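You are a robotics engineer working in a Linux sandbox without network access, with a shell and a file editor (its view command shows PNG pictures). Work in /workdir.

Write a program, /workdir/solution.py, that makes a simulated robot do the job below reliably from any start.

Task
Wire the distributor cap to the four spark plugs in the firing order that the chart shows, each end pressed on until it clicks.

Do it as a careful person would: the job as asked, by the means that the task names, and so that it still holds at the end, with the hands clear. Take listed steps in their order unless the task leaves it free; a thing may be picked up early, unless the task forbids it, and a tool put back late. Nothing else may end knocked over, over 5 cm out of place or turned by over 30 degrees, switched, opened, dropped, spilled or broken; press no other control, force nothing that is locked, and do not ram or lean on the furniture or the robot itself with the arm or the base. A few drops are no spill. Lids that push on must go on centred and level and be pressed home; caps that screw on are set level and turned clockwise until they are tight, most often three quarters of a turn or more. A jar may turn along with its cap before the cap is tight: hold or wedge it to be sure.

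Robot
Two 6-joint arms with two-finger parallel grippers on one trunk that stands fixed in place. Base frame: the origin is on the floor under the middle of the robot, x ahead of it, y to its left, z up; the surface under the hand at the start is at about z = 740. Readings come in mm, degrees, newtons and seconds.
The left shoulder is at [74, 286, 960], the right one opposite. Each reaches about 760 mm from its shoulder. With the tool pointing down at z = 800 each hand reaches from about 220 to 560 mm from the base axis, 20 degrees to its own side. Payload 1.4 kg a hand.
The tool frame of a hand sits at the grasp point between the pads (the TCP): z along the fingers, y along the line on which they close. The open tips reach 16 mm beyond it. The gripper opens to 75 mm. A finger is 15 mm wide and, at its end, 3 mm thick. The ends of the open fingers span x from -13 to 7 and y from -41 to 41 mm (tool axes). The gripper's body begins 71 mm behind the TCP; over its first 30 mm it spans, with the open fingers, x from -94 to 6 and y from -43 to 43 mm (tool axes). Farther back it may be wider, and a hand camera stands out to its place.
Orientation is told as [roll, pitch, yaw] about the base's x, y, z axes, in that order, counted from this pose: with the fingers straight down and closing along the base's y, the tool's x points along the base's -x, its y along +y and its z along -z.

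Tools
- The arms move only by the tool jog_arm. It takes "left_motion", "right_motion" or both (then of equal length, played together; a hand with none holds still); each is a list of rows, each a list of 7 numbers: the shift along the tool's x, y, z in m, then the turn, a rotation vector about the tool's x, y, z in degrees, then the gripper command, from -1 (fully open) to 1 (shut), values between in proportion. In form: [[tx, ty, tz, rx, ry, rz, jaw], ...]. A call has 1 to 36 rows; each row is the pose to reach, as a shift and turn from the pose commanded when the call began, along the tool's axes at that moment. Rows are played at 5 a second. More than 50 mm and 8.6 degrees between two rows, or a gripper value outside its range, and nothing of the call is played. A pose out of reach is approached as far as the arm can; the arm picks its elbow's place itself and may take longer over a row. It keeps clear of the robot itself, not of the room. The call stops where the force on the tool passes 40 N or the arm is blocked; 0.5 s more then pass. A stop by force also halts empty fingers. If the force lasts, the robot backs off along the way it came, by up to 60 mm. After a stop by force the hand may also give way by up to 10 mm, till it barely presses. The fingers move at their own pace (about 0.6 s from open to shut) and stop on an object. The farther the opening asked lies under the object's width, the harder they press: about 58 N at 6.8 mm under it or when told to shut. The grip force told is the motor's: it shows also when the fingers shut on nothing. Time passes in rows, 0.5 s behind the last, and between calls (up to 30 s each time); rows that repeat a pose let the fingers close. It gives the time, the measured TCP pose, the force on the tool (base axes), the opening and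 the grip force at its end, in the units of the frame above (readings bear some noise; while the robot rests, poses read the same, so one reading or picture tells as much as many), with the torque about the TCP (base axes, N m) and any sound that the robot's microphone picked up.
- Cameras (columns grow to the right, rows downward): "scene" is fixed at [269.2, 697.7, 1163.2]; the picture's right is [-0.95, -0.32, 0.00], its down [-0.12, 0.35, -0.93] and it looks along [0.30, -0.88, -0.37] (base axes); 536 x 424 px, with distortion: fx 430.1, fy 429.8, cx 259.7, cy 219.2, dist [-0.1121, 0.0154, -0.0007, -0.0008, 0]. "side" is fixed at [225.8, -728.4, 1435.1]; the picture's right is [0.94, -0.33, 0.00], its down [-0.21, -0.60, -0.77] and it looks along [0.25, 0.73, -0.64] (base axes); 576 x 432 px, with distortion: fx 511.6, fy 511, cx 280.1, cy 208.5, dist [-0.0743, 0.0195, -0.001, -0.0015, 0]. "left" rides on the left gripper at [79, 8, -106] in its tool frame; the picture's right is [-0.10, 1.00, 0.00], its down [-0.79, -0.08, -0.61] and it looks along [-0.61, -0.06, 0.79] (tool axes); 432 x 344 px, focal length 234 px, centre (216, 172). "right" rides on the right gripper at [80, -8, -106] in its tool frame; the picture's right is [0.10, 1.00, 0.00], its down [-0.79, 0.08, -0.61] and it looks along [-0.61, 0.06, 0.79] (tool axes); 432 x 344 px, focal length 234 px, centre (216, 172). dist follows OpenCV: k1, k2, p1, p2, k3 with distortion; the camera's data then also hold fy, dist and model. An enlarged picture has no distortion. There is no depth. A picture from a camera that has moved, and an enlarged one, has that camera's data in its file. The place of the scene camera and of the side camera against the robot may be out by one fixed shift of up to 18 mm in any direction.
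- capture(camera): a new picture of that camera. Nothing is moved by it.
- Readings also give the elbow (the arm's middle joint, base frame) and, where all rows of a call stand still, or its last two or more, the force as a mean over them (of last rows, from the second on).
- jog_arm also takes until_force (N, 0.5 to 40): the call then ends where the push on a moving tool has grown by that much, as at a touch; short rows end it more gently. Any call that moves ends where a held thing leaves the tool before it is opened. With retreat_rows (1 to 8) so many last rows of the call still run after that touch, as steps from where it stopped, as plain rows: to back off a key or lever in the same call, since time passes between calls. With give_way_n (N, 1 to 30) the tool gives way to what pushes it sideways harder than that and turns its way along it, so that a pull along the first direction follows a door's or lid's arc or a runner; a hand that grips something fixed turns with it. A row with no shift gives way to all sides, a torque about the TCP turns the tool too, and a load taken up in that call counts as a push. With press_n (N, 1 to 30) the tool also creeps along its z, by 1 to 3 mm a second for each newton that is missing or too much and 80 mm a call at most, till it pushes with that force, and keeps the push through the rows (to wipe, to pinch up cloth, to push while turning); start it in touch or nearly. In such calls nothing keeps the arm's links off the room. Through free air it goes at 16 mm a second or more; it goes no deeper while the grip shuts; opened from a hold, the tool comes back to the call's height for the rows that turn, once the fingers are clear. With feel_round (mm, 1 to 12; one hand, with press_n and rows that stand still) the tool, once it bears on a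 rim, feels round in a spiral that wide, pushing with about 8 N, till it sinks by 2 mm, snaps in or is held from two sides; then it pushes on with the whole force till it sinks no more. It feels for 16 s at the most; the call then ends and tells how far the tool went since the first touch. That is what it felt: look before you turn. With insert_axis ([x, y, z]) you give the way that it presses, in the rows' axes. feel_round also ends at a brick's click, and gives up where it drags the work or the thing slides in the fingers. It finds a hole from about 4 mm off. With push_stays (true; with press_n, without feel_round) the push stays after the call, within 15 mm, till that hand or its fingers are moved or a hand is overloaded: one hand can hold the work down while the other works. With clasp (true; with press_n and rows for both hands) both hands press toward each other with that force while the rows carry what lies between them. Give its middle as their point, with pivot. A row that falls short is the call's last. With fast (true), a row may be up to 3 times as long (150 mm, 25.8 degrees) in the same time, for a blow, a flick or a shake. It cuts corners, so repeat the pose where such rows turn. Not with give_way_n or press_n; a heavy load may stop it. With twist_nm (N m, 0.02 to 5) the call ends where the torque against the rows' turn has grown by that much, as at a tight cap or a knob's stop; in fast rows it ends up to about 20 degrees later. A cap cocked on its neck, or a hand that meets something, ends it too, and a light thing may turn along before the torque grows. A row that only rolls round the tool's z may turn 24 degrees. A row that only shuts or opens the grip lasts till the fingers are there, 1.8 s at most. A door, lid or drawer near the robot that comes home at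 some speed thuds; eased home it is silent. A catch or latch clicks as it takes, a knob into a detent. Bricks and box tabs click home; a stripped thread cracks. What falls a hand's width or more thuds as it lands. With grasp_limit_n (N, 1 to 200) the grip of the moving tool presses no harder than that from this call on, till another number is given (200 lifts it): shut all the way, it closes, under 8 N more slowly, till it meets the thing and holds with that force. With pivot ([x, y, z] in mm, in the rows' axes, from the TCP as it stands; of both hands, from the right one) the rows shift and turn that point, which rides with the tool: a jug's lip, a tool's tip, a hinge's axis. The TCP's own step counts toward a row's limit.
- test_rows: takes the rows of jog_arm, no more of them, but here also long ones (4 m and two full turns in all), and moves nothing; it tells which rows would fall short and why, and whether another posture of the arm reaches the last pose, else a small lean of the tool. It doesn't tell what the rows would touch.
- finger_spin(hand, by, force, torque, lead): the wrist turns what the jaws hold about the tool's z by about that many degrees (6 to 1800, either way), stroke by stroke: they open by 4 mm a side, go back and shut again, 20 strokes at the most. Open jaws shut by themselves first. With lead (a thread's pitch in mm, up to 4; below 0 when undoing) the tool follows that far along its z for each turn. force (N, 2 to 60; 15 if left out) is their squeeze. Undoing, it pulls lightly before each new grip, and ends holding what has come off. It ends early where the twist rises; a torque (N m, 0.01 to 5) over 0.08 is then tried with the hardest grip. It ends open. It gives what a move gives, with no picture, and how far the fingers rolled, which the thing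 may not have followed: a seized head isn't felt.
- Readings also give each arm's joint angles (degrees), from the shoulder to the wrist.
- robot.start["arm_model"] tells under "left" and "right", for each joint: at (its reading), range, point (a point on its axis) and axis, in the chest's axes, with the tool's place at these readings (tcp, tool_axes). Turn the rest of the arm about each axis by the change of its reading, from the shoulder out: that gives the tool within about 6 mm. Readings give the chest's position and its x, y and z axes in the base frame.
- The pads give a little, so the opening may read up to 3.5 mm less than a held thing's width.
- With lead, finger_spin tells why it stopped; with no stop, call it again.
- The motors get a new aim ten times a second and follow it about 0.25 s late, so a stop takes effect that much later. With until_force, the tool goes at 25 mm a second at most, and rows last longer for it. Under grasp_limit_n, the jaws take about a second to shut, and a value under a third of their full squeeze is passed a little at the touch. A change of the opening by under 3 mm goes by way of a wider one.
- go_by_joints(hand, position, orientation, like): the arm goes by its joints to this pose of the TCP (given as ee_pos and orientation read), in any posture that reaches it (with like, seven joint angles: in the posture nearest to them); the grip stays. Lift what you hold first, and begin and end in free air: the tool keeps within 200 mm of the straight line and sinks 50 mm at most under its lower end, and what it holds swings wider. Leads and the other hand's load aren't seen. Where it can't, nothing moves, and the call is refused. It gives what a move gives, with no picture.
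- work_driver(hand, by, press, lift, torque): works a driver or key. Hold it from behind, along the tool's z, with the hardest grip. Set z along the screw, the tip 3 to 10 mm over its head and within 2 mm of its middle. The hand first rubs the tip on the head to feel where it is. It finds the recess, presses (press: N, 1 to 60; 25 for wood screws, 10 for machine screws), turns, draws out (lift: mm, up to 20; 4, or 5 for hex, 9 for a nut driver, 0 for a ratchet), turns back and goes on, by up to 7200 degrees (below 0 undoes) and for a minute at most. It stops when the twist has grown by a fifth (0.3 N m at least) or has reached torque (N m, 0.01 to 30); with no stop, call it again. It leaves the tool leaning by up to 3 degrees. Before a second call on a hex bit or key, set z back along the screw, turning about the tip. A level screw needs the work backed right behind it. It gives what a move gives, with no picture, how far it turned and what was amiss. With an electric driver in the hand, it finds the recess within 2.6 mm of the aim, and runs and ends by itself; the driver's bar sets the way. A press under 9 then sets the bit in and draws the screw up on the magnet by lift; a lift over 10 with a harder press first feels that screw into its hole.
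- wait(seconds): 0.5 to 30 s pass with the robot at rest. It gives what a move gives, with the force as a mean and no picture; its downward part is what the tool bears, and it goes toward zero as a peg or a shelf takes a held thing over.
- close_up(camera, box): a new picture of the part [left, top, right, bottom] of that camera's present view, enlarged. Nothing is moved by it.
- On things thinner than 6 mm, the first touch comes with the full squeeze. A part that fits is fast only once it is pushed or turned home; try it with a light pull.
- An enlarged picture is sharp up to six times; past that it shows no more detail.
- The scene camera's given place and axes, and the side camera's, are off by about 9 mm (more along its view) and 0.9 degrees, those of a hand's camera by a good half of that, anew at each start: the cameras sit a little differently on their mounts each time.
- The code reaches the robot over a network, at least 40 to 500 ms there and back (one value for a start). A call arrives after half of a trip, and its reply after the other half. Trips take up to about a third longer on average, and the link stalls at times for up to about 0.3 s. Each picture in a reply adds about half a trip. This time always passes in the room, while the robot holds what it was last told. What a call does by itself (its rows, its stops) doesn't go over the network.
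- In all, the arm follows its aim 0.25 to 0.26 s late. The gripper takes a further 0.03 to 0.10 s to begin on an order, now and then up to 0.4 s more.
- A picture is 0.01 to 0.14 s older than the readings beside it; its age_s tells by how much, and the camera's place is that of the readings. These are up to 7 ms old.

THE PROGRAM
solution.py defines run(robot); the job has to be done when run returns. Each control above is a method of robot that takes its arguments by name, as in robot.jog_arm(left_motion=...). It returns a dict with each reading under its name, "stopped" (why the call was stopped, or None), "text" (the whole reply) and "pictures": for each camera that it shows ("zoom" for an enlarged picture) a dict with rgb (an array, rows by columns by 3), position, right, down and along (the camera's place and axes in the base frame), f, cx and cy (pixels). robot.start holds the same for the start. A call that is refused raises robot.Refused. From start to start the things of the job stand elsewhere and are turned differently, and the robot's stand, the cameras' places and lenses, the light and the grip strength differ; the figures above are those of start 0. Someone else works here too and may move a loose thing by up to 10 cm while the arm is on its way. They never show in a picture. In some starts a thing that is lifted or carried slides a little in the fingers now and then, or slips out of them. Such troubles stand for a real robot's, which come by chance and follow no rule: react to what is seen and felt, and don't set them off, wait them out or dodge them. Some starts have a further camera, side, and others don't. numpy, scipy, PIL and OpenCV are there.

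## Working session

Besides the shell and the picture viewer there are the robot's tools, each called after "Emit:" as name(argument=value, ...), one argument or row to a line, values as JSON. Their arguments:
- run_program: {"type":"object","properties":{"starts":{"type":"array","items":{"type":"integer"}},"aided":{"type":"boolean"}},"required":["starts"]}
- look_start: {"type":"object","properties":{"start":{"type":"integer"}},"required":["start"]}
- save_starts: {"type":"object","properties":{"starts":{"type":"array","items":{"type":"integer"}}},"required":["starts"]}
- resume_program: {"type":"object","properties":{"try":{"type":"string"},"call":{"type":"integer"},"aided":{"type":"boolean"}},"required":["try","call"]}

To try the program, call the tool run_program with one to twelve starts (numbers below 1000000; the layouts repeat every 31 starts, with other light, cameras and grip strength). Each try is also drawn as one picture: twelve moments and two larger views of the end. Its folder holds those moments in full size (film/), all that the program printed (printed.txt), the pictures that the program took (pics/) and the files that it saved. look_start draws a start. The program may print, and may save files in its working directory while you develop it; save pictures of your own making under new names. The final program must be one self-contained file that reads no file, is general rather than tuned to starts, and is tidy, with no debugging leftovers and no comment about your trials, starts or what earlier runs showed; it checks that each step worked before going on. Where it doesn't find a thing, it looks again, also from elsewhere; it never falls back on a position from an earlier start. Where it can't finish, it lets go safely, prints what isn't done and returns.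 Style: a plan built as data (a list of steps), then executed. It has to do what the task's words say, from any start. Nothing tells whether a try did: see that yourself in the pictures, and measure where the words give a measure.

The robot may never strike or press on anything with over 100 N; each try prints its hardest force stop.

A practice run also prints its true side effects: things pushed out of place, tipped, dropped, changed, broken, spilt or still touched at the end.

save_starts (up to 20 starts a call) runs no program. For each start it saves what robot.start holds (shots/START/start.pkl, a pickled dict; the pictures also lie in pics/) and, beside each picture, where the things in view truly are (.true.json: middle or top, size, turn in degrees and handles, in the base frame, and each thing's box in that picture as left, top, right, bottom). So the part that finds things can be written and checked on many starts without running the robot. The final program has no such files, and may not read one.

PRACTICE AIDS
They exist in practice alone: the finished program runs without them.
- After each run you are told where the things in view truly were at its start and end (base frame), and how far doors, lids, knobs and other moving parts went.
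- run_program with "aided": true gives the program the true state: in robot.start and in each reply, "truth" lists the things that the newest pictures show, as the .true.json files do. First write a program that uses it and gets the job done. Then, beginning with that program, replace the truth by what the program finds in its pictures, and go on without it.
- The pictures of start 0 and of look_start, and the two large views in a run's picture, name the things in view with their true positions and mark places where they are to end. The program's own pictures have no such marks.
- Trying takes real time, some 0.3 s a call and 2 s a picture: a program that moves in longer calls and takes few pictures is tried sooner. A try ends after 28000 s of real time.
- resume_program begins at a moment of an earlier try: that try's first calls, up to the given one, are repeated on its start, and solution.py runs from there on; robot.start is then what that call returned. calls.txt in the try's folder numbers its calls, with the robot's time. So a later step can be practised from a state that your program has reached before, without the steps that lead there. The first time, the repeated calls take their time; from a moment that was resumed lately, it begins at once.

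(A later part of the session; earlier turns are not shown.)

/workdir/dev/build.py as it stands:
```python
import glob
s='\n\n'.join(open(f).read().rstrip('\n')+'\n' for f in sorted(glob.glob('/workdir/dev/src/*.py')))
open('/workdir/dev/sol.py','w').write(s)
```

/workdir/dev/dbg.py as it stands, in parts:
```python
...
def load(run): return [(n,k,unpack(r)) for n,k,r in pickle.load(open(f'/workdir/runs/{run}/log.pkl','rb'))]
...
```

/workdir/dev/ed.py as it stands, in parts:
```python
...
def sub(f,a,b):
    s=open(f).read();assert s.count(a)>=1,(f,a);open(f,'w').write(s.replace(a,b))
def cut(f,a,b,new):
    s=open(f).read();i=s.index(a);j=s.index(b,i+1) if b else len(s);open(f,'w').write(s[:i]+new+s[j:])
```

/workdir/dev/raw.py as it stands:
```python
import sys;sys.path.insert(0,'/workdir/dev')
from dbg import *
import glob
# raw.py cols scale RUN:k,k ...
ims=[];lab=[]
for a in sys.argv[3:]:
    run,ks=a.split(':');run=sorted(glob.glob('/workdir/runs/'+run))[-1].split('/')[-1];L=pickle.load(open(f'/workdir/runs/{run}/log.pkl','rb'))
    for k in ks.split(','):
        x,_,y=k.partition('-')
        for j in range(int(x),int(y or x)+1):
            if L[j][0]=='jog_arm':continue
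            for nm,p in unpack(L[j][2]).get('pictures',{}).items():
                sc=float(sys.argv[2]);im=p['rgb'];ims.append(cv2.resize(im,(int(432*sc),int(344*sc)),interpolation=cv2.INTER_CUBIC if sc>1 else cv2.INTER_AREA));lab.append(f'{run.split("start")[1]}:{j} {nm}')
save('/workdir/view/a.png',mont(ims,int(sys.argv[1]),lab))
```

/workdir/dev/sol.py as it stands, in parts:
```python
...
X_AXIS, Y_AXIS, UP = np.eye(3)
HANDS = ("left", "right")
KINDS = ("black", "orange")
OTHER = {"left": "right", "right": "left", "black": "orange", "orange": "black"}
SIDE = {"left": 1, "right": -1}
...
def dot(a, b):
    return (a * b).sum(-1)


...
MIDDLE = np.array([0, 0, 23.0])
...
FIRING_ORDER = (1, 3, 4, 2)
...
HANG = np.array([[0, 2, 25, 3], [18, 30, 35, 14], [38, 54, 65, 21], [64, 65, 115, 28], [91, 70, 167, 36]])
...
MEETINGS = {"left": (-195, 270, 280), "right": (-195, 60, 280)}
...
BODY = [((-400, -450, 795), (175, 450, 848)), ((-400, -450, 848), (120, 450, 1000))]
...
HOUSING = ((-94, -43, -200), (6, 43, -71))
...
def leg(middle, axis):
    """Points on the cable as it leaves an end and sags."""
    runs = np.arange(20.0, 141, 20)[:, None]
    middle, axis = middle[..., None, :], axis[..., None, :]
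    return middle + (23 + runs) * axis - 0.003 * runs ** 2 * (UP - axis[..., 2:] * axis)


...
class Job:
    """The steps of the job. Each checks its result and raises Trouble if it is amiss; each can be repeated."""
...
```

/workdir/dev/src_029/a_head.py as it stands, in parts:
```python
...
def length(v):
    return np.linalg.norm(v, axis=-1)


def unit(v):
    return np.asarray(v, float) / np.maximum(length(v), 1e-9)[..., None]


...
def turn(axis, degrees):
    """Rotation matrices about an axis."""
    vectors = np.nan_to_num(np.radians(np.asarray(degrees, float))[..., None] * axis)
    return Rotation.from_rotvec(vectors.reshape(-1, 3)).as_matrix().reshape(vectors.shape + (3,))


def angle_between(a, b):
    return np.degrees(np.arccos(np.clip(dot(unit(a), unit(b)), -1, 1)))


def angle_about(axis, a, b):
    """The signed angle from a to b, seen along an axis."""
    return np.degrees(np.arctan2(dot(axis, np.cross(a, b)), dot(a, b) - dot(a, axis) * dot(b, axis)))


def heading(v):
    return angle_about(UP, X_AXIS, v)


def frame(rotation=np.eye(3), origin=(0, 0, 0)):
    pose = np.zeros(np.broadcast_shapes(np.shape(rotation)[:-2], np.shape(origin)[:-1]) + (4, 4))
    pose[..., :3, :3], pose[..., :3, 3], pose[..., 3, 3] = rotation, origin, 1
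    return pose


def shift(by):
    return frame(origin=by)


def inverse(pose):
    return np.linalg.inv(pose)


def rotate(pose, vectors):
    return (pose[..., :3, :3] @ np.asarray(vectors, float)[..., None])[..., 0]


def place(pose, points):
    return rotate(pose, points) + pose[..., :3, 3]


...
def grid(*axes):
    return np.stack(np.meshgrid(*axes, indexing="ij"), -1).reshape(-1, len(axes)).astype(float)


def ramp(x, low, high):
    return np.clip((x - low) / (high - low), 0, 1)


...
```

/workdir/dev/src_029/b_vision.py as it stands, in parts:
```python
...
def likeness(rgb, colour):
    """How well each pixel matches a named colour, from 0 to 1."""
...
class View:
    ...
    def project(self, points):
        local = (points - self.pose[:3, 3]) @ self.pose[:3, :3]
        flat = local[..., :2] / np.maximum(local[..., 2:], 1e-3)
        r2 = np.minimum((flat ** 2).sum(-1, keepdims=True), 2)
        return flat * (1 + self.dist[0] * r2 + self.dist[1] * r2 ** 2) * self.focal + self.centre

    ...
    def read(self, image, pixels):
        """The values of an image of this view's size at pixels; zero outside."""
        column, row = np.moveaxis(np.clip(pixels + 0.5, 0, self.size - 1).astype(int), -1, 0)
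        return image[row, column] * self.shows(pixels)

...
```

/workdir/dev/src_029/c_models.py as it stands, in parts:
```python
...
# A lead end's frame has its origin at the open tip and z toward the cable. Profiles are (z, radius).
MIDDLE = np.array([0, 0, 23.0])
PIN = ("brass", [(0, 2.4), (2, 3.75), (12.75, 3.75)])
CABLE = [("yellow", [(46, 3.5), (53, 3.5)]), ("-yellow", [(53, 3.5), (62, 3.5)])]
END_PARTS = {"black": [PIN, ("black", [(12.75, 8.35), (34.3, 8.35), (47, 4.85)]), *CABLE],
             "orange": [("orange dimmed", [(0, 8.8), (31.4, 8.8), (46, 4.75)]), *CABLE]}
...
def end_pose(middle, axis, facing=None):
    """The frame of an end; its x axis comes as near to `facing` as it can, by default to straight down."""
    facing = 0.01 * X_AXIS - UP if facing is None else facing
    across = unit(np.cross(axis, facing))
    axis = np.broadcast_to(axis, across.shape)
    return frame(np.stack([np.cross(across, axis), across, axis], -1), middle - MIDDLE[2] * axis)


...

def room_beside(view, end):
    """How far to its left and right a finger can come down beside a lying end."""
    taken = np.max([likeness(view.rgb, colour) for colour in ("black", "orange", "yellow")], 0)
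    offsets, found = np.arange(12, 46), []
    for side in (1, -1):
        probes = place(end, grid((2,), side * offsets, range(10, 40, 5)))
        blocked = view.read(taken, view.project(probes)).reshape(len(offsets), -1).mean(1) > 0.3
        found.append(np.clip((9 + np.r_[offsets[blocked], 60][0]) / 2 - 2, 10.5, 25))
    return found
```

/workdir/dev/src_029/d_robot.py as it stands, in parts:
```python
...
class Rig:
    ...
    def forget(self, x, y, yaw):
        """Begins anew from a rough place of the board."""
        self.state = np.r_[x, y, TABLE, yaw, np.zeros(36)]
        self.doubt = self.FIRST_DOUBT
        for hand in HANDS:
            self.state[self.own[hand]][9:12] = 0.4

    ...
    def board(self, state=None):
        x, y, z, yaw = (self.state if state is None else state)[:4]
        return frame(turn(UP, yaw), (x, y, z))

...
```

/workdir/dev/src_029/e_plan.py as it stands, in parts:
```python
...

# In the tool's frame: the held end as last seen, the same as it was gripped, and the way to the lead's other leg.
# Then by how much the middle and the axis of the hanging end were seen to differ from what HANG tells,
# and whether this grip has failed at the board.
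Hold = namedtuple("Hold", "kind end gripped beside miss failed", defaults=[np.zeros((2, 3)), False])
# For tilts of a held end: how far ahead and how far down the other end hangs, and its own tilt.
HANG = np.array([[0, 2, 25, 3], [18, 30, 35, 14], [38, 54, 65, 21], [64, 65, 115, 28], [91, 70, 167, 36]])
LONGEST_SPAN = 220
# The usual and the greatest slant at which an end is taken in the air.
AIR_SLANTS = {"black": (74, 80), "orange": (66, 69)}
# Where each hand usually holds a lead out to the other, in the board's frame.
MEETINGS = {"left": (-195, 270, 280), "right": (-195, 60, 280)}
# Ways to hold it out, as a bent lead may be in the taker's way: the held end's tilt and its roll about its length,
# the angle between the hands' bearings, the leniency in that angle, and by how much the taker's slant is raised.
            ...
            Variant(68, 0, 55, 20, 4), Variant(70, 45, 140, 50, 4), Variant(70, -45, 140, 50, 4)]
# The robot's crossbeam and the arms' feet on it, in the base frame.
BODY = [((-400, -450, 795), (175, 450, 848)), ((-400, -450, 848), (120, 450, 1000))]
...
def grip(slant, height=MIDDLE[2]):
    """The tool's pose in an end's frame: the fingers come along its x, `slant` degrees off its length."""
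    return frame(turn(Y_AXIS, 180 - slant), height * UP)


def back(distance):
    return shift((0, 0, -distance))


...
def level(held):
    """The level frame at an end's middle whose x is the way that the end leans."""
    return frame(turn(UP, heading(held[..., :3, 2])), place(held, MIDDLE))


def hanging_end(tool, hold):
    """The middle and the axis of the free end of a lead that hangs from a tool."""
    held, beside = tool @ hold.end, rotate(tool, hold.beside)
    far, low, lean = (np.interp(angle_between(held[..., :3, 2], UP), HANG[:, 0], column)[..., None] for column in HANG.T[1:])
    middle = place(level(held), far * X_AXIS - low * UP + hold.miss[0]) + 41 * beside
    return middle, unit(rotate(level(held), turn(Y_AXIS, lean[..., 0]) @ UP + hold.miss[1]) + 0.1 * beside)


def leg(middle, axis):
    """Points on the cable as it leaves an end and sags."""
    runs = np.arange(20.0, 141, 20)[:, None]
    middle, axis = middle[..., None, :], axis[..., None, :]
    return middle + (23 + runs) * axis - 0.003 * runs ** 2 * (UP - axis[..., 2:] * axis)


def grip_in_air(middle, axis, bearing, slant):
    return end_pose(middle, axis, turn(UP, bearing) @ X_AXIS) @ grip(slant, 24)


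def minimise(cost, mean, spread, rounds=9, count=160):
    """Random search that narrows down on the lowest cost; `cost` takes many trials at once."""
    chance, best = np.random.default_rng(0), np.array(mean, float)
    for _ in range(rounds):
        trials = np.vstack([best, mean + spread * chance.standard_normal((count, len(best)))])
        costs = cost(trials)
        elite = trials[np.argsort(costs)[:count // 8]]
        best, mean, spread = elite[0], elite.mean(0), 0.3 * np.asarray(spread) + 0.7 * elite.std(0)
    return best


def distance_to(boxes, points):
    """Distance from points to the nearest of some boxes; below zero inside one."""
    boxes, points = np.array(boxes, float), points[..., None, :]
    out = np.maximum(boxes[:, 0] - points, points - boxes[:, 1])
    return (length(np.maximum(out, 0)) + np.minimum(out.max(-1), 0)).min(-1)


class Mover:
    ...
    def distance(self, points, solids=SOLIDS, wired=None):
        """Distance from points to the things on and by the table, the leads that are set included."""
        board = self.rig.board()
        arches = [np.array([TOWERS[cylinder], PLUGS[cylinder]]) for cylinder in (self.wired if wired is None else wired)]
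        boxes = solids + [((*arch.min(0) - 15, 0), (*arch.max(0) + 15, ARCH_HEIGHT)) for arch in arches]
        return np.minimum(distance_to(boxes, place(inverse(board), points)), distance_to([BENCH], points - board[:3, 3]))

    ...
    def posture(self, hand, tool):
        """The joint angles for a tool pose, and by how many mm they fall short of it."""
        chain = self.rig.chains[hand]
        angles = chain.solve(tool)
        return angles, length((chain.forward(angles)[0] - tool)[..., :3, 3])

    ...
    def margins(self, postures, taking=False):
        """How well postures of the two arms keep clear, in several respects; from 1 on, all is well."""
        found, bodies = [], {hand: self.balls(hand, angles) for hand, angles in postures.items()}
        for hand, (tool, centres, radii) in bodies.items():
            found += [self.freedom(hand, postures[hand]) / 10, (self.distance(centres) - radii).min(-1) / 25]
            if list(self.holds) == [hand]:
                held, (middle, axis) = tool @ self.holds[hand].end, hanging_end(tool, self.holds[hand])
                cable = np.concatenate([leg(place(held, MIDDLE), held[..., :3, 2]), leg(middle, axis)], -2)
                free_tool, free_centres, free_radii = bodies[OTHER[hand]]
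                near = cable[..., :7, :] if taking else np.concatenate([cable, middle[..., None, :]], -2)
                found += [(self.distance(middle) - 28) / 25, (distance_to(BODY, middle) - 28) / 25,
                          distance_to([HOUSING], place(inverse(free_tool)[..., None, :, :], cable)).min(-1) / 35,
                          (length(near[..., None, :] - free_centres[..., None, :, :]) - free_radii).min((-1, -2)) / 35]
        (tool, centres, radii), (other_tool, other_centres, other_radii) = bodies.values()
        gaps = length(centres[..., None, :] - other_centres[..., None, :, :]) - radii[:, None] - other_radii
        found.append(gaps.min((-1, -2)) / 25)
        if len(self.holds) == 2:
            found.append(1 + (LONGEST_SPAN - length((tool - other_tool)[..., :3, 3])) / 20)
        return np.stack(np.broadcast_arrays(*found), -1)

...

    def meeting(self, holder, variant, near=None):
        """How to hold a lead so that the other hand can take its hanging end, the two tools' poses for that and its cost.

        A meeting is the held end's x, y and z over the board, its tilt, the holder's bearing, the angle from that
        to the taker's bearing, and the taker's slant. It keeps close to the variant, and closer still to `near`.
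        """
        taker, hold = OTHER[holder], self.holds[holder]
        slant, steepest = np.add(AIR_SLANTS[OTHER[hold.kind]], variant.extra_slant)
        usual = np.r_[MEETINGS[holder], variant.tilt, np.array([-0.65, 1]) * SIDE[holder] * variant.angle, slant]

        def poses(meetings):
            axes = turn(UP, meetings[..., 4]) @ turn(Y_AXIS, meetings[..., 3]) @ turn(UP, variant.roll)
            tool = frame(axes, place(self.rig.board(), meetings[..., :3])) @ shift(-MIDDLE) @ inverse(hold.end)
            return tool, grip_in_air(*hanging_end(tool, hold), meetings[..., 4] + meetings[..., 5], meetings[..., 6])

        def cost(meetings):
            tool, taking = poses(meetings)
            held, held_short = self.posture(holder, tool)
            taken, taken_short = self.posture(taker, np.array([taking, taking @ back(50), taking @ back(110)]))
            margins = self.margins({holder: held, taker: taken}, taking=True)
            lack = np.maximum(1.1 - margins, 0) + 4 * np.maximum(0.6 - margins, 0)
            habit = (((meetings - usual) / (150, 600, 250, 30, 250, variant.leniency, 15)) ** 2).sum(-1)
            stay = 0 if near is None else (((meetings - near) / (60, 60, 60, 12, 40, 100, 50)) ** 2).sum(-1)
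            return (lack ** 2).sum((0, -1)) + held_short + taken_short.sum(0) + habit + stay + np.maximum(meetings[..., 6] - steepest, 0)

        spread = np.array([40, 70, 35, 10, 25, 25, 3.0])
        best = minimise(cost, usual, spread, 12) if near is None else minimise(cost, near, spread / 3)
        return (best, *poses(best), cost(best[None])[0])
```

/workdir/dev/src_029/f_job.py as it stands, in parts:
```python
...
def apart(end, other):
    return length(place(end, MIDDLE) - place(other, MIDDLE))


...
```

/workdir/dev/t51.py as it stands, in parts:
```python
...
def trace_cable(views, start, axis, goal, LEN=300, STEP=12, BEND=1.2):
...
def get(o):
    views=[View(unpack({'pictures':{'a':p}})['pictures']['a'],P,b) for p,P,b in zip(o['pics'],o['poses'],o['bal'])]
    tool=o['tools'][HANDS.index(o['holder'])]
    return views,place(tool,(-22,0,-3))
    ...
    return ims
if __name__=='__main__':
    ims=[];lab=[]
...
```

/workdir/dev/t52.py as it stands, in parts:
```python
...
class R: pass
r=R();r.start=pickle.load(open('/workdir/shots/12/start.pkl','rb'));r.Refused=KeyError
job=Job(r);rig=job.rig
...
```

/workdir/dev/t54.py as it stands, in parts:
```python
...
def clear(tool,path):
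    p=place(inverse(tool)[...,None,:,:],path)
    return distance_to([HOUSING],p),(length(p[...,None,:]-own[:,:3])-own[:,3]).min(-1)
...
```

```bash
cd /workdir && export OMP_NUM_THREADS=1; python3 dev/raw.py 7 0.52 024_start48:153-160 025_start79:100-108 025_start43:157-168 029_start146:129-140 024_start30:406-416; for x in "024_start48 154" "025_start79 101" "025_start43 158" "029_start146 130"; do set -- $x; grep -A7 "^\[$2\]   found" runs/$1/notes.txt | grep -v "minimise\|==" | cut -c1-140; done
```

```text
[154]   found [346.2  72.1 955.4] [0.31, 0.41, 0.86]
[156]   locate look_closely 0.78 step [ -2.1  -5.4   2.  -10.    4.3  -0. ] at [349.9  68.2 958.3] axis [0.21, 0.56, 0.8]
[158]   locate look_closely 0.2 step [  3.5   5.3 -23.2   7.4   7.7   0. ] at [341.1  59.9 937.5] axis [0.37, 0.6, 0.71]
[159] TROUBLE share (4,) the black end is not seen well from close by
[101]   found [365.8  64.9 963. ] [0.31, 0.41, 0.86]
[103]   locate look_closely 0.69 step [ 0.6  5.5 -0.8 -5.4  2.4 -0. ] at [361.5  68.4 961.9] axis [0.25, 0.49, 0.83]
[105]   locate look_closely 0.89 step [ 0.1 -0.3  0.8 -7.7  4.1 -0. ] at [362.   68.8 962.5] axis [0.16, 0.6, 0.78]
[107]   locate look_closely 0.19 step [-0.4  0.7  1.8 -0.2  2.6  0. ] at [361.5  69.7 964.2] axis [0.17, 0.64, 0.75]
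[108] TROUBLE share (3,) the black end is not seen well from close by
[158]   found [ 378.3 -109.9 1051.5] [-0.18, 0.34, 0.92]
[160]   locate look_closely 0.85 step [-0.9  1.1  2.  -3.2 -0.5  0. ] at [ 377.4 -110.5 1053.7] axis [-0.23, 0.3, 0.93]
[162]   locate look_closely 0.77 step [ 1.9 -0.8  0.1  1.3  6.3 -0. ] at [ 377.  -108.6 1053. ] axis [-0.27, 0.4, 0.88]
[164]   locate look_closely 0.81 step [ 1.   0.3  0.   3.2 11.  -0. ] at [ 376.2 -108.  1052.6] axis [-0.31, 0.56, 0.77]
[166]   locate look_closely 0.73 step [ 1.8 -2.3 -0.7  0.7  1.3  0. ] at [ 377.9 -106.1 1050.9] axis [-0.3, 0.58, 0.76]
[168]   locate look_closely 0.72 step [ 0.9  1.  -0.6 -0.1 -0.5 -0. ] at [ 376.8 -106.3 1049.8] axis [-0.3, 0.57, 0.76]
[168] TROUBLE share (4,) the hanging black end did not come between the fingers
[130]   found [305.7  29.5 948.8] [0.51, 0.45, 0.73]
[132]   locate look_closely 0.88 step [-0.3  0.4 -0.5 -0.8  1.2  0. ] at [305.   29.4 948.6] axis [0.51, 0.47, 0.72]
[134]   locate look_closely 0.89 step [ 0.6  2.4  0.6  1.8 -0.8 -0. ] at [304.   31.7 948.6] axis [0.52, 0.44, 0.73]
[136]   locate look_closely 0.84 step [-4.2 -9.6 -2.5 -1.2  1.7  0. ] at [306.4  21.3 949.7] axis [0.53, 0.47, 0.71]
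[138]   locate look_closely 0.87 step [-3.9 -9.1 -2.8 -0.6  1.5  0. ] at [308.9  11.4 950.5] axis [0.53, 0.49, 0.69]
[140]   locate look_closely 0.88 step [-3.4 -9.1 -2.6 -0.3  1.5  0. ] at [311.8   1.8 951.3] axis [0.54, 0.51, 0.67]
[140] TROUBLE share (3,) the hanging black end did not come between the fingers
```

View /workdir/view/a.png

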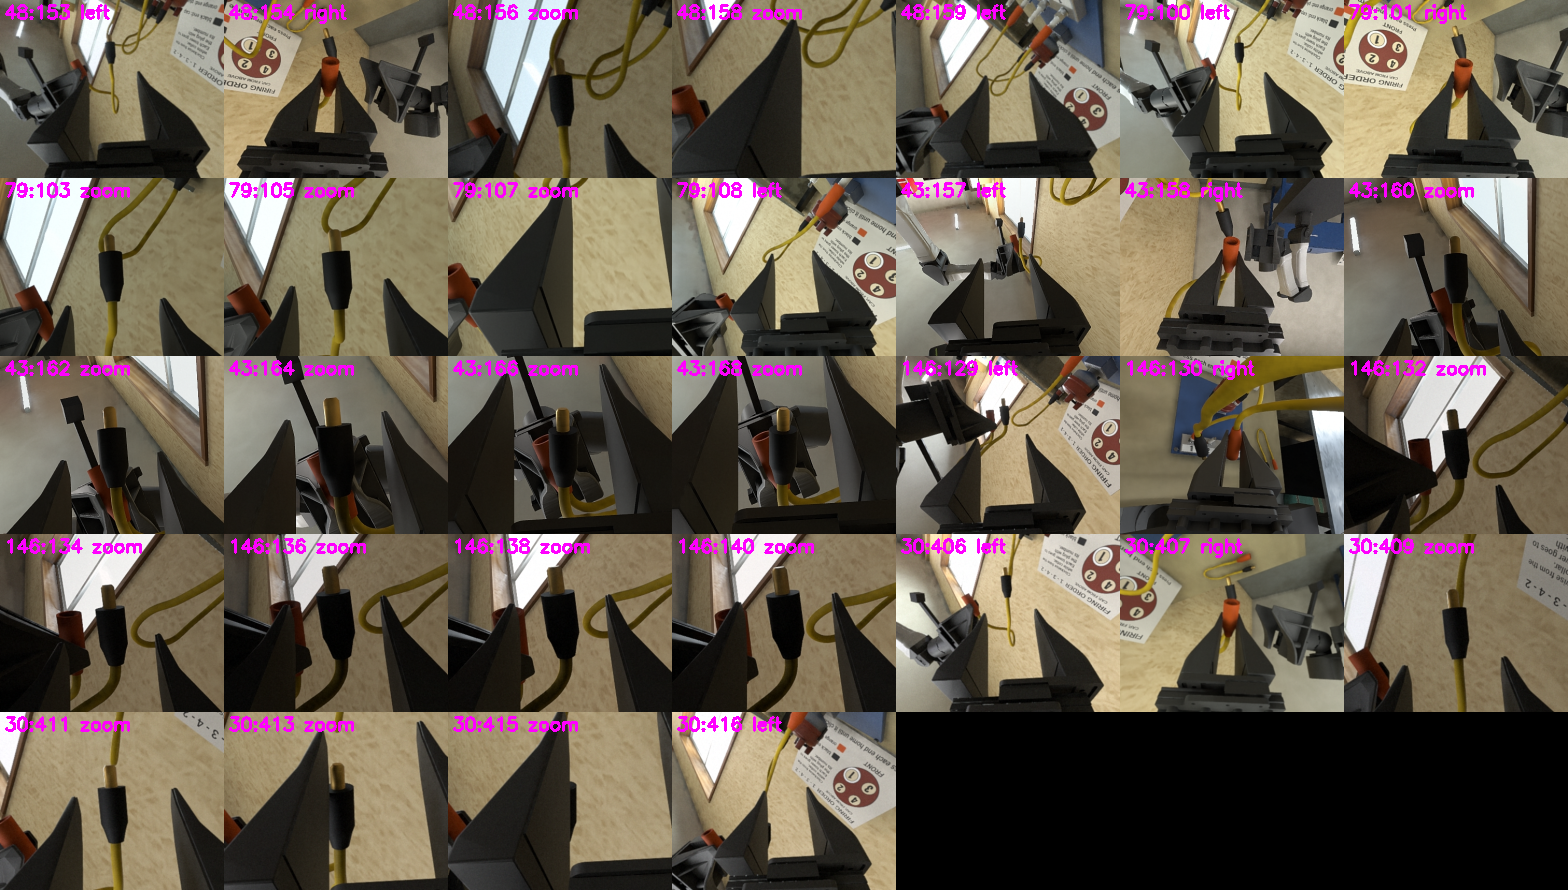

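```bash
cd /workdir/dev && export OMP_NUM_THREADS=1; cat ed.py; python3 - <<'E'
from ed import *
# ---- tracing
sub(C,'''def room_beside(view, end):''','''def trace_cable(views, end, goal):
    """Points on the cable from an end to a goal. Step by step, the courses that the views bear out best are followed."""
    misfits = []
    for view in views:
        gaps = cv2.distanceTransform((likeness(view.rgb, "yellow") < 0.5).astype(np.uint8), cv2.DIST_L2, 3)
        hidden = cv2.dilate(np.maximum(*(likeness(view.rgb, kind) for kind in KINDS)), np.ones((5, 5)))
        misfits.append(np.minimum(ramp(gaps, 1, 12), 1 - 0.7 * hidden) - 0.5)
    bends = grid(*[(-0.5, -0.2, 0, 0.2, 0.5)] * 3)
    courses, costs = place(end, [[MIDDLE, 2 * MIDDLE]]), np.zeros(1)
    for left in LINK * np.arange(2 * LEG_POINTS - 1)[::-1]:
        way = unit(courses[:, -1:] - courses[:, -2:-1])
        ways = unit(way + bends)
        points = courses[:, -1:] + LINK * ways
        costs = costs[:, None] + 1.5 * dot(ways - way, ways - way) + (np.maximum(length(points - goal) - 0.9 * left, 0) / 20) ** 2
        costs = (costs + sum(view.read(misfit, view.project(points)) for view, misfit in zip(views, misfits))).ravel()
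        best, points = np.argsort(costs)[:20000], points.reshape(-1, 3)
        best = best[np.sort(np.unique(points[best] // 6 @ (1, 1e3, 1e6), return_index=True)[1])[:600]]
        courses, costs = np.concatenate([courses[best // len(bends)], points[best, None]], 1), costs[best]
    return courses[0]


def room_beside(view, end):''')
sub(C,'''MIDDLE = np.array([0, 0, 23.0])
''','''MIDDLE = np.array([0, 0, 23.0])
# A lead's course is its free end's middle and then its cable, in two legs of points that are LINK apart.
LINK, LEG_POINTS = 14.5, 12
''')
cut(P,'# In the tool\'s frame: the held end as last seen','# For tilts of a held end','''# In the tool's frame: the held end as last seen, the same as it was gripped, and the way to the lead's other leg.
# Then by how much the hanging lead's course was seen to differ from what HANG tells, and whether this grip has failed at the board.
NO_MISS = np.zeros((1 + 2 * LEG_POINTS, 3))
Hold = namedtuple("Hold", "kind end gripped beside miss failed", defaults=[NO_MISS, False])
''')
cut(P,'# The usual and the greatest slant at which an end is taken','# Where each hand usually','''# The least, usual and greatest slant at which an end is taken in the air.
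AIR_SLANTS = {"black": (58, 74, 81), "orange": (56, 66, 72)}
''')
cut(P,'# Ways to hold it out, as a bent','# The robot\'s crossbeam','''# Ways to hold it out, as a bent lead may hide its end or be in the taker's way:
# the held end's tilt, its roll about its length, and the angle between the hands' bearings.
Variant = namedtuple("Variant", "tilt roll angle")
VARIANTS = [Variant(52, 0, 100), Variant(72, 0, 100), Variant(52, 45, 100), Variant(52, -45, 100),
            Variant(35, 0, 100), Variant(70, 45, 140), Variant(70, -45, 140)]
OTHER_ANGLES = (50, 100, 160, 205, 245)
# The numbers of a meeting are the held end's x, y and z over the board, its tilt, the holder's bearing,
# the angle from that to the taker's bearing, and the taker's slant.
Meeting = namedtuple("Meeting", "cost variant numbers holding taking")
MEETING_SPREAD = np.array([40, 70, 35, 10, 25, 25, 4.0])
''')
cut(P,'def hanging_end(tool, hold):','def grip_in_air','''def leg(middle, axis):
    """Points on the cable as it leaves an end and sags."""
    runs = LINK * np.arange(LEG_POINTS)[:, None]
    middle, axis = middle[..., None, :], axis[..., None, :]
    return middle + (MIDDLE[2] + runs) * axis - 0.003 * runs ** 2 * (UP - axis[..., 2:] * axis)


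def course_of(tool, hold):
    """The course of a lead that hangs from a tool."""
    held, beside = tool @ hold.end, rotate(tool, hold.beside)
    far, low, lean = (np.interp(angle_between(held[..., :3, 2], UP), HANG[:, 0], column)[..., None] for column in HANG.T[1:])
    middle = place(level(held), far * X_AXIS - low * UP) + 41 * beside
    axis = unit(rotate(level(held), turn(Y_AXIS, lean[..., 0]) @ UP) + 0.1 * beside)
    points = [middle[..., None, :], leg(middle, axis), leg(place(held, MIDDLE), held[..., :3, 2])[..., ::-1, :]]
    return np.concatenate(points, -2) + rotate(level(held)[..., None, :, :], hold.miss)


def hanging_end(tool, hold):
    """The middle and the axis of the free end of a lead that hangs from a tool."""
    middle, top = np.moveaxis(course_of(tool, hold), -2, 0)[:2]
    return middle, unit(top - middle)


''')
cut(P,'''                held, (middle, axis) = tool @ self.holds[hand].end''','''        (tool, centres, radii), (other_tool''','''                course, (free_tool, free_centres, free_radii) = course_of(tool, self.holds[hand]), bodies[OTHER[hand]]
                gaps = (length(course[..., None, :] - free_centres[..., None, :, :]) - free_radii).min(-1)
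                found += [(self.distance(course[..., 0, :]) - 28) / 25, (distance_to(BODY, course[..., 0, :]) - 28) / 25,
                          distance_to([HOUSING], place(inverse(free_tool)[..., None, :, :], course)).min(-1) / 30,
                          (gaps / (np.interp(range(len(NO_MISS)), (1, 4, 10), (5, 18, 30)) if taking else 35)).min(-1)]
''')
s=open(P).read();i=s.index('    def meeting(self')
open(P,'w').write(s[:i]+'''    def note_course(self, holder, points):
        """Keeps the first points of the hanging lead's course, as they were seen."""
        tool, hold = self.rig.tool(holder), self.holds[holder]
        miss = hold.miss.copy()
        miss[:len(points)] += (points - course_of(tool, hold)[:len(points)]) @ level(tool @ hold.end)[:3, :3]
        self.holds[holder] = hold._replace(miss=miss)

    def meeting(self, holder, variant, near=None, spread=MEETING_SPREAD):
        """How to hold a lead so that the other hand can take its hanging end; close to a variant, and closer still to `near`."""
        taker, hold = OTHER[holder], self.holds[holder]
        least, slant, greatest = AIR_SLANTS[OTHER[hold.kind]]
        usual = np.r_[MEETINGS[holder], variant.tilt, np.array([-0.65, 1]) * SIDE[holder] * variant.angle, slant]

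        def poses(numbers):
            axes = turn(UP, numbers[..., 4]) @ turn(Y_AXIS, numbers[..., 3]) @ turn(UP, variant.roll)
            tool = frame(axes, place(self.rig.board(), numbers[..., :3])) @ shift(-MIDDLE) @ inverse(hold.end)
            return tool, grip_in_air(*hanging_end(tool, hold), numbers[..., 4] + numbers[..., 5], numbers[..., 6])

        def cost(numbers):
            tool, taking = poses(numbers)
            held, held_short = self.posture(holder, tool)
            taken, taken_short = self.posture(taker, np.array([taking, taking @ back(50), taking @ back(110)]))
            margins = self.margins({holder: held, taker: taken}, taking=True)
            lack = np.maximum(1.1 - margins, 0) + 4 * np.maximum(0.6 - margins, 0)
            habit = (((numbers - usual) / (150, 600, 250, 30, 250, 170, 15)) ** 2).sum(-1)
            stay = 0 if near is None else (((numbers - near) / (60, 60, 60, 12, 40, 100, 50)) ** 2).sum(-1)
            beyond = np.abs(numbers[..., 6] - np.clip(numbers[..., 6], least, greatest))
            return (lack ** 2).sum((0, -1)) + held_short + taken_short.sum(0) + habit + stay + beyond

        best = minimise(cost, usual, spread, 12) if near is None else minimise(cost, near, spread / 3)
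        return Meeting(cost(best[None])[0], variant, best, *poses(best))
''')
E
python3 build.py; cat > t55.py <<'E'
from dbg import *
from t51 import D,get
import os
class R: pass
r=R();r.start=pickle.load(open('/workdir/shots/12/start.pkl','rb'));r.Refused=KeyError
job=Job(r);rig=job.rig
def slant_of(o):
    s=62
    for l in open(f"/workdir/runs/{o['run']}/notes.txt"):
        m=re.match(r'\[(\d+)\]   shut (\w+)',l)
        if m:h=m[2]
        m=re.match(r'\[(\d+)\]   width .* slant (\d+)',l)
        if m and int(m[1])<o['k'] and h==o['holder']:s=int(m[2])
    return s
def setup(o):
    rig.forget(*o['board'][:2,3],heading(o['board'][:3,0]));h=o['holder'];held=inverse(grip(slant_of(o)))
    job.holds.clear();job.wired[:]=FIRING_ORDER[:FIRING_ORDER.index(o['cyl'])]
    job.holds[h]=Hold(OTHER[o['kind']],held,held,np.zeros(3));rig.openings[OTHER[h]]=55
    tool=o['tools'][HANDS.index(h)];rig.tool=lambda hand,state=None:tool
    H=tool@held;job.mover.note_course(h,trace_cable(get(o)[0],end_pose(o['middle'],o['axis']),place(H,2*MIDDLE)))
    tilt=angle_between(H[:3,2],UP);b=heading(H[:3,2]);roll=angle_about(H[:3,2],(turn(UP,b)@turn(Y_AXIS,tilt))[:,0],H[:3,0])
    return h,Variant(tilt,roll,100)
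if __name__=='__main__':
  a,b,c=map(int,sys.argv[1:4])
  for o in [o for o in D if o['res'] not in('ok','again')][a:b:c]:
    h,v=setup(o);ms=[job.mover.meeting(h,v._replace(angle=a)) for a in OTHER_ANGLES];m=min(ms,key=lambda m:m.cost)
    print(o['run'][9:],o['k'],h[0],o['kind'][0],f'sl{slant_of(o)} t{v.tilt:.0f} r{v.roll:.0f}',[round(float(m.cost),1) for m in ms],m.numbers.round().astype(int),flush=True)
E
time python3 t55.py 0 99 1
```

```text
A,B,C,D,P,F=['/workdir/dev/src/'+n+'.py' for n in('a_head','b_vision','c_models','d_robot','e_plan','f_job')]
H='/workdir/dev/harness.py'
def sub(f,a,b):
    s=open(f).read();assert s.count(a)>=1,(f,a);open(f,'w').write(s.replace(a,b))
def cut(f,a,b,new):
    s=open(f).read();i=s.index(a);j=s.index(b,i+1) if b else len(s);open(f,'w').write(s[:i]+new+s[j:])
22 53 l b sl97 t50 r-0 [25.3, 26.6, 26.3, 27.2, 24.8] [-185  228  259   63  -96  200   58]
22 77 r o sl80 t51 r-0 [7.4, 3.9, 2.1, 2.3, 13.1] [-205  -27  319   49   95 -185   72]
30 407 r b sl84 t52 r0 [0.2, 0.1, 0.3, 0.6, 0.7] [-192  131  310   53   47 -103   75]
48 154 r b sl93 t52 r-0 [0.1, 0.1, 0.3, 0.7, 0.8] [-193  115  293   53   46  -95   74]
48 191 r b sl93 t53 r45 [0.1, 0.3, 0.3, 0.9, 221.3] [-186  142  296   54    2  -64   74]
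43 158 r b sl97 t43 r-0 [0.5, 0.3, 0.2, 0.1, 0.2] [-218   26  278   43  115 -193   73]
43 200 l o sl74 t53 r1 [0.3, 0.3, 0.6, 1.1, 0.8] [-193  260  280   61  -45   85   71]
43 219 l o sl74 t36 r0 [0.7, 0.7, 0.9, 12.7, 9.8] [-196  261  282   53  -43   89   72]
56 78 r o sl76 t52 r-0 [0.1, 0.1, 6.9, 0.5, 0.5] [-194   55  281   53   18  -53   66]
56 91 r o sl76 t43 r-0 [0.1, 0.1, 6.2, 0.8, 0.7] [-194   55  280   43   18  -55   66]
79 101 r b sl97 t52 r0 [0.2, 0.1, 0.3, 0.6, 0.7] [-190  122  282   53   47 -100   74]
79 143 r b sl97 t53 r45 [0.1, 0.3, 0.3, 0.9, 361.7] [-187  143  299   54    4  -65   74]
84 191 l o sl74 t52 r0 [1.0, 1.1, 2.3, 1.2, 1.0] [-196  284  279   61  -12   58   72]
84 210 l o sl74 t42 r-0 [0.8, 0.8, 5.9, 3.7, 14.1] [-197  278  285   59  -25   76   72]
84 221 l o sl74 t53 r45 [0.3, 0.2, 0.2, 6.5, 2.6] [-195  272  278   61  -62  116   68]
84 234 l o sl74 t48 r-45 [0.9, 1.1, 30.7, 85.9, 65.4] [-206  284  269   65    0   46   72]
91 157 r b sl69 t52 r-0 [1.7, 0.6, 0.4, 0.2, 0.2] [-205   44  228   55  140 -240   74]
91 165 r b sl69 t37 r0 [19.6, 19.6, 22.5, 2.7, 2.3] [-218   79  231   64  153 -259   81]
136 208 l o sl72 t53 r0 [19.1, 19.8, 0.8, 0.5, 0.6] [-238  206  253   42 -112  218   62]
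136 223 l o sl72 t42 r-0 [6.6, 5.5, 1.8, 2.5, 1.0] [-296  172  228   47 -138  251   57]
136 234 l o sl72 t51 r45 [0.3, 0.3, 0.5, 0.4, 0.2] [-232  170  281   52 -163  264   67]
136 252 l o sl72 t47 r-46 [24.2, 4.5, 11.0, 73.8, 41.9] [-237  219  336   10  -41  143   69]
136 265 l o sl72 t67 r0 [10.6, 10.7, 5.5, 4.1, 0.8] [-290  190  248   70 -153  264   60]
136 287 l o sl72 t68 r45 [0.4, 0.5, 0.8, 0.4, 0.3] [-243  173  292   68 -162  259   67]
136 298 l o sl72 t59 r-45 [0.4, 0.3, 0.5, 21.5, 4.7] [-251  154  245   56  -38  104   67]
136 333 l o sl62 t51 r-0 [10.1, 2.1, 1.5, 0.5, 0.4] [-261  284  241   59 -134  251   66]
136 348 l o sl62 t38 r1 [13.6, 0.3, 0.2, 0.2, 0.5] [-202  256  300   32  -83  171   65]
136 363 l o sl62 t52 r45 [6.4, 6.4, 1.6, 1.0, 0.4] [-229  274  342   48 -150  249   59]
136 382 l o sl62 t48 r-46 [4.6, 2.5, 10.2, 6.9, 3.0] [-201  256  303    8  -33  127   67]
136 402 l o sl62 t63 r0 [12.7, 12.8, 4.8, 0.4, 0.3] [-256  281  257   67 -140  255   65]
136 419 l o sl62 t68 r45 [1.6, 1.8, 2.0, 0.9, 0.7] [-208  315  388   58 -141  236   61]
136 434 l o sl62 t51 r-46 [4.8, 1.0, 1.0, 17.1, 5.6] [-237  202  245   33  -44  148   69]
136 478 l o sl61 t50 r-1 [0.4, 0.6, 0.8, 0.8, 1.8] [-199  268  254   57  -11   43   72]
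136 495 l o sl61 t37 r0 [0.9, 0.6, 0.3, 0.3, 1.5] [-210  210  289   29  -95  195   65]
136 515 l o sl61 t51 r45 [0.1, 0.1, 0.8, 0.2, 0.1] [-193  285  271   53  -35   62   67]
146 130 r b sl84 t132 r37 [2.6, 7.2, 34.4, 6.4, 2.6] [-206  -46  392  113  -42  -24   77]
146 181 l o sl75 t52 r0 [27.9, 20.9, 2.9, 0.9, 1.2] [-251  197  276   37 -110  217   60]
146 198 l o sl75 t37 r1 [31.5, 30.6, 1.3, 1.2, 1.7] [-241  170  310   15 -108  211   70]
146 213 l o sl75 t52 r45 [1.1, 1.1, 1.4, 0.3, 0.2] [-210  213  336   50 -154  253   63]
146 228 l o sl75 t46 r-45 [9.2, 3.0, 2.5, 206.1, 150.4] [-219  156  287   23  -59  154   72]
146 316 l o sl75 t64 r0 [1.9, 2.1, 5.7, 4.7, 10.7] [-195  274  266   62   -6   46   72]
146 331 l o sl75 t65 r46 [1.1, 1.1, 18.2, 0.6, 0.4] [-219  221  356   61 -150  250   60]
146 344 l o sl75 t50 r-47 [0.1, 0.2, 0.3, 262.6, 261.0] [-198  281  279   50  -14   46   66]
146 382 l o sl78 t53 r-0 [13.3, 1.0, 0.7, 3.3, 1.7] [-191  235  349   34  -81  168   69]
146 397 l o sl78 t42 r0 [19.5, 0.3, 0.1, 0.2, 1.7] [-193  258  314   38  -84  166   65]
146 408 l o sl78 t52 r45 [12.4, 14.9, 26.4, 0.8, 0.4] [-217  199  350   48 -155  257   59]
146 421 l o sl78 t48 r-45 [2.4, 1.5, 1.5, 29.0, 10.9] [-193  216  340   20  -41  148   70]
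real	4m15.326s
user	3m45.445s
sys	0m28.189s
```

```bash
cd /workdir && export OMP_NUM_THREADS=1; grep -h -B9 "TROUBLE.*was not seen" runs/029_start146/notes.txt runs/025_start43/notes.txt runs/024_start22/notes.txt | grep "expect\|locate\|TROUBLE" | cut -c1-170; python3 dev/raw.py 6 0.6 029_start146:100-101,108-109,116-117,147-148,156-157 025_start43:149-150 024_start22:44-45,52-53,60-61
```

```text
[99]   expect [ 320.1 -242.9  942.4] [0.17, 0.37, 0.91] true [('b', [337.0, -291.0, 1001.0], 45), ('o', [323.0, -305.0, 1038.0], 50)]
[100]   locate find_hanging_end 0.54 step [  5.1 -11.9  13.   -1.2   3.6   0. ] at [ 302.4 -257.9  983.3] axis [0.58, -0.05, 0.81]
[100]   locate find_hanging_end 0.2 step [ 2.2  5.6 -0.6 -0.1  0.7  0. ] at [ 288.2 -254.   878.4] axis [-0.67, -0.39, 0.63]
[101]   locate find_hanging_end 0.17 step [-1.5 -0.2 -1.9  0.   0.8 -0. ] at [ 351.  -267.8  841.4] axis [-0.05, 0.01, 1.0]
[101]   locate find_hanging_end 0.03 step [ 0.1  0.4 -0.2  0.1 -0.   0. ] at [ 513.3 -172.   836.1] axis [0.01, -0.41, 0.91]
[101]   locate find_hanging_end 0.27 step [-3.1  2.   7.5  0.4  1.1 -0. ] at [ 327.1 -322.9 1034.1] axis [0.2, 0.4, 0.89]
[101] TROUBLE share (3,) the hanging black end was not seen
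[108]   locate find_hanging_end 0.5 step [ 1.  -0.5  0.5  1.5  1.3  0. ] at [ 311.4 -132.  1048.8] axis [0.02, -0.44, 0.9]
[108]   locate find_hanging_end 0.27 step [ -3.5 -12.   10.7   1.3  -1.1  -0. ] at [ 261.9  -35.  1027.4] axis [0.55, -0.1, 0.83]
[108]   locate find_hanging_end 0.36 step [-2.8 -1.1 -0.6  3.7 -1.1 -0. ] at [168.1 -89.6 931.1] axis [-0.13, -0.43, 0.89]
[108]   locate find_hanging_end 0.28 step [-1.1 -2.   2.2  1.2 -1.5  0. ] at [ 295.9 -137.  1099.2] axis [0.35, -0.47, 0.81]
[108]   locate find_hanging_end 0.33 step [ 9.   0.7 11.9  2.9 -2.4 -0. ] at [286.6 -42.4 979.9] axis [0.17, -0.4, 0.9]
[109]   locate find_hanging_end 0.51 step [ 4.2  2.1 -6.6  0.9 -1.1  0. ] at [ 309.8 -110.1  898.7] axis [0.19, 0.34, 0.92]
[109]   locate find_hanging_end 0.2 step [-0.6 -1.3  2.3 -1.   0.5  0. ] at [328.4 -49.4 953.2] axis [0.06, -0.41, 0.91]
[109] TROUBLE share (3,) the hanging black end was not seen
[115]   expect [288.9 -80.9 975. ] [0.16, 0.26, 0.95] true [('b', [280.0, -105.0, 1004.0], 26), ('o', [289.0, -118.0, 1034.0], 40)]
[116]   locate find_hanging_end 0.44 step [-15.7  13.3 -18.7  -6.7  -0.1   0. ] at [270.1 -80.3 995.2] axis [0.43, -0.14, 0.89]
[117]   locate find_hanging_end 0.38 step [-1.7 -1.1  1.4 -3.6 -5.4 -0. ] at [ 275.3 -126.3 1045.1] axis [0.47, 0.44, 0.77]
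[117] TROUBLE share (3,) the hanging black end was not seen
[146]   expect [357.9  79.8 871.8] [0.47, 0.02, 0.88] true [('b', [317.0, 51.0, 937.0], 54), ('o', [284.0, 55.0, 988.0], 67)]
[147]   locate find_hanging_end 0.21 step [ 0.5  4.7  1.4 -1.8 -1.5  0. ] at [336.3 140.4 854.6] axis [-0.1, -0.1, 0.99]
[147]   locate find_hanging_end 0.38 step [-2.  -1.9 -0.7 -0.5 -1.   0. ] at [316.   69.9 929.1] axis [0.67, 0.31, 0.68]
[147]   locate find_hanging_end 0.13 step [ 0.1  3.5  0.3 -0.5 -2.  -0. ] at [336.6  66.5 855.9] axis [0.11, 0.07, 0.99]
[148]   locate find_hanging_end 0.48 step [ 11.    0.  -18.4   2.5  -1.4  -0. ] at [335.9  46.8 941.5] axis [-0.41, -0.05, 0.91]
[148]   locate find_hanging_end 0.0 step [ 0. -0. -0. -0. -0.  0.] at [395.2 -50.5 747.1] axis [0.08, 0.22, 0.97]
[148] TROUBLE share (3,) the hanging black end was not seen
[156]   locate find_hanging_end 0.33 step [ 1.5 -1.1 -1.2  2.5 -0.5  0. ] at [ 282.5 -149.7 1013.2] axis [-0.35, -0.59, 0.73]
[156]   locate find_hanging_end 0.53 step [ 0.8  0.1 -1.7 -2.9  2.5  0. ] at [ 250.3 -169.5  995.1] axis [0.27, -0.4, 0.88]
[156]   locate find_hanging_end 0.33 step [ 0.9  0.8  2.8 -4.  10.6  0. ] at [270.3 -41.1 928.1] axis [-0.29, -0.15, 0.94]
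[156]   locate find_hanging_end 0.34 step [ 1.7  4.3 -2.3 -0.4  0.9  0. ] at [ 235.7 -126.7  990.8] axis [0.66, -0.03, 0.75]
[156]   locate find_hanging_end 0.46 step [17.3 21.6  3.  -2.2 -4.3  0. ] at [233.3 -24.4 911.5] axis [0.52, 0.4, 0.75]
[156]   locate find_hanging_end 0.14 step [ 0.5 17.3  4.3 -0.5 -1.6  0. ] at [263.5 -50.9 849.3] axis [0.7, 0.36, 0.62]
[157]   locate find_hanging_end 0.33 step [ 5.2 -4.  -6.6 -2.6  0.1 -0. ] at [ 307.1 -280.8  869.4] axis [0.53, 0.5, 0.69]
[157]   locate find_hanging_end 0.36 step [ 5.5  3.3 -3.5 -2.  -2.5 -0. ] at [190.1 -83.3 888.5] axis [0.51, 0.47, 0.72]
[157]   locate find_hanging_end 0.36 step [ 2.   3.4 -5.3  4.1  1.2 -0. ] at [ 256.2 -148.6  960.1] axis [0.21, 0.42, 0.88]
[157] TROUBLE share (3,) the hanging black end was not seen
[148]   expect [378.9  77.8 932.2] [0.25, 0.34, 0.9] true [('b', [377.0, 17.0, 971.0], 47), ('o', [357.0, 11.0, 1023.0], 53)]
[149]   locate find_hanging_end 0.5 step [ 2.  -2.8  1.4 -0.7  3.2  0. ] at [402.7 -10.4 984. ] axis [0.57, -0.11, 0.82]
[149]   locate find_hanging_end 0.14 step [-3.7 -2.9 -4.2  0.3 -1.4  0. ] at [428.4  27.2 850.3] axis [-0.03, -0.66, 0.75]
[149]   locate find_hanging_end 0.05 step [ 4.2  4.6  2.9 -1.9  0.7 -0. ] at [359.4  74.7 862.3] axis [-0.01, -0.76, 0.65]
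[150]   locate find_hanging_end 0.14 step [-0.8 -1.2 -3.4 -0.7 -0.8 -0. ] at [546.3 -55.8 923. ] axis [-0.77, 0.14, 0.62]
[150]   locate find_hanging_end 0.3 step [-0.3 -3.2 -0.2  0.6 -2.1  0. ] at [ 452.5   58.  1018.7] axis [-0.21, 0.22, 0.95]
[150] TROUBLE share (4,) the hanging black end was not seen
[43]   expect [378.1 162.6 925.8] [0.26, -0.34, 0.9] true [('b', [315.0, 183.0, 986.0], 47), ('o', [307.0, 205.0, 1023.0], 54)]
[44]   locate find_hanging_end 0.23 step [ 1.3  0.5  0.5 -0.  -0.   0. ] at [398.7  60.  992.6] axis [-0.17, -0.5, 0.85]
[45]   locate find_hanging_end 0.28 step [-0.  -5.8 -2.5  0.5  0.1  0. ] at [ 353.1  242.1 1029.3] axis [0.49, -0.29, 0.82]
[45] TROUBLE share (1,) the hanging black end was not seen
```

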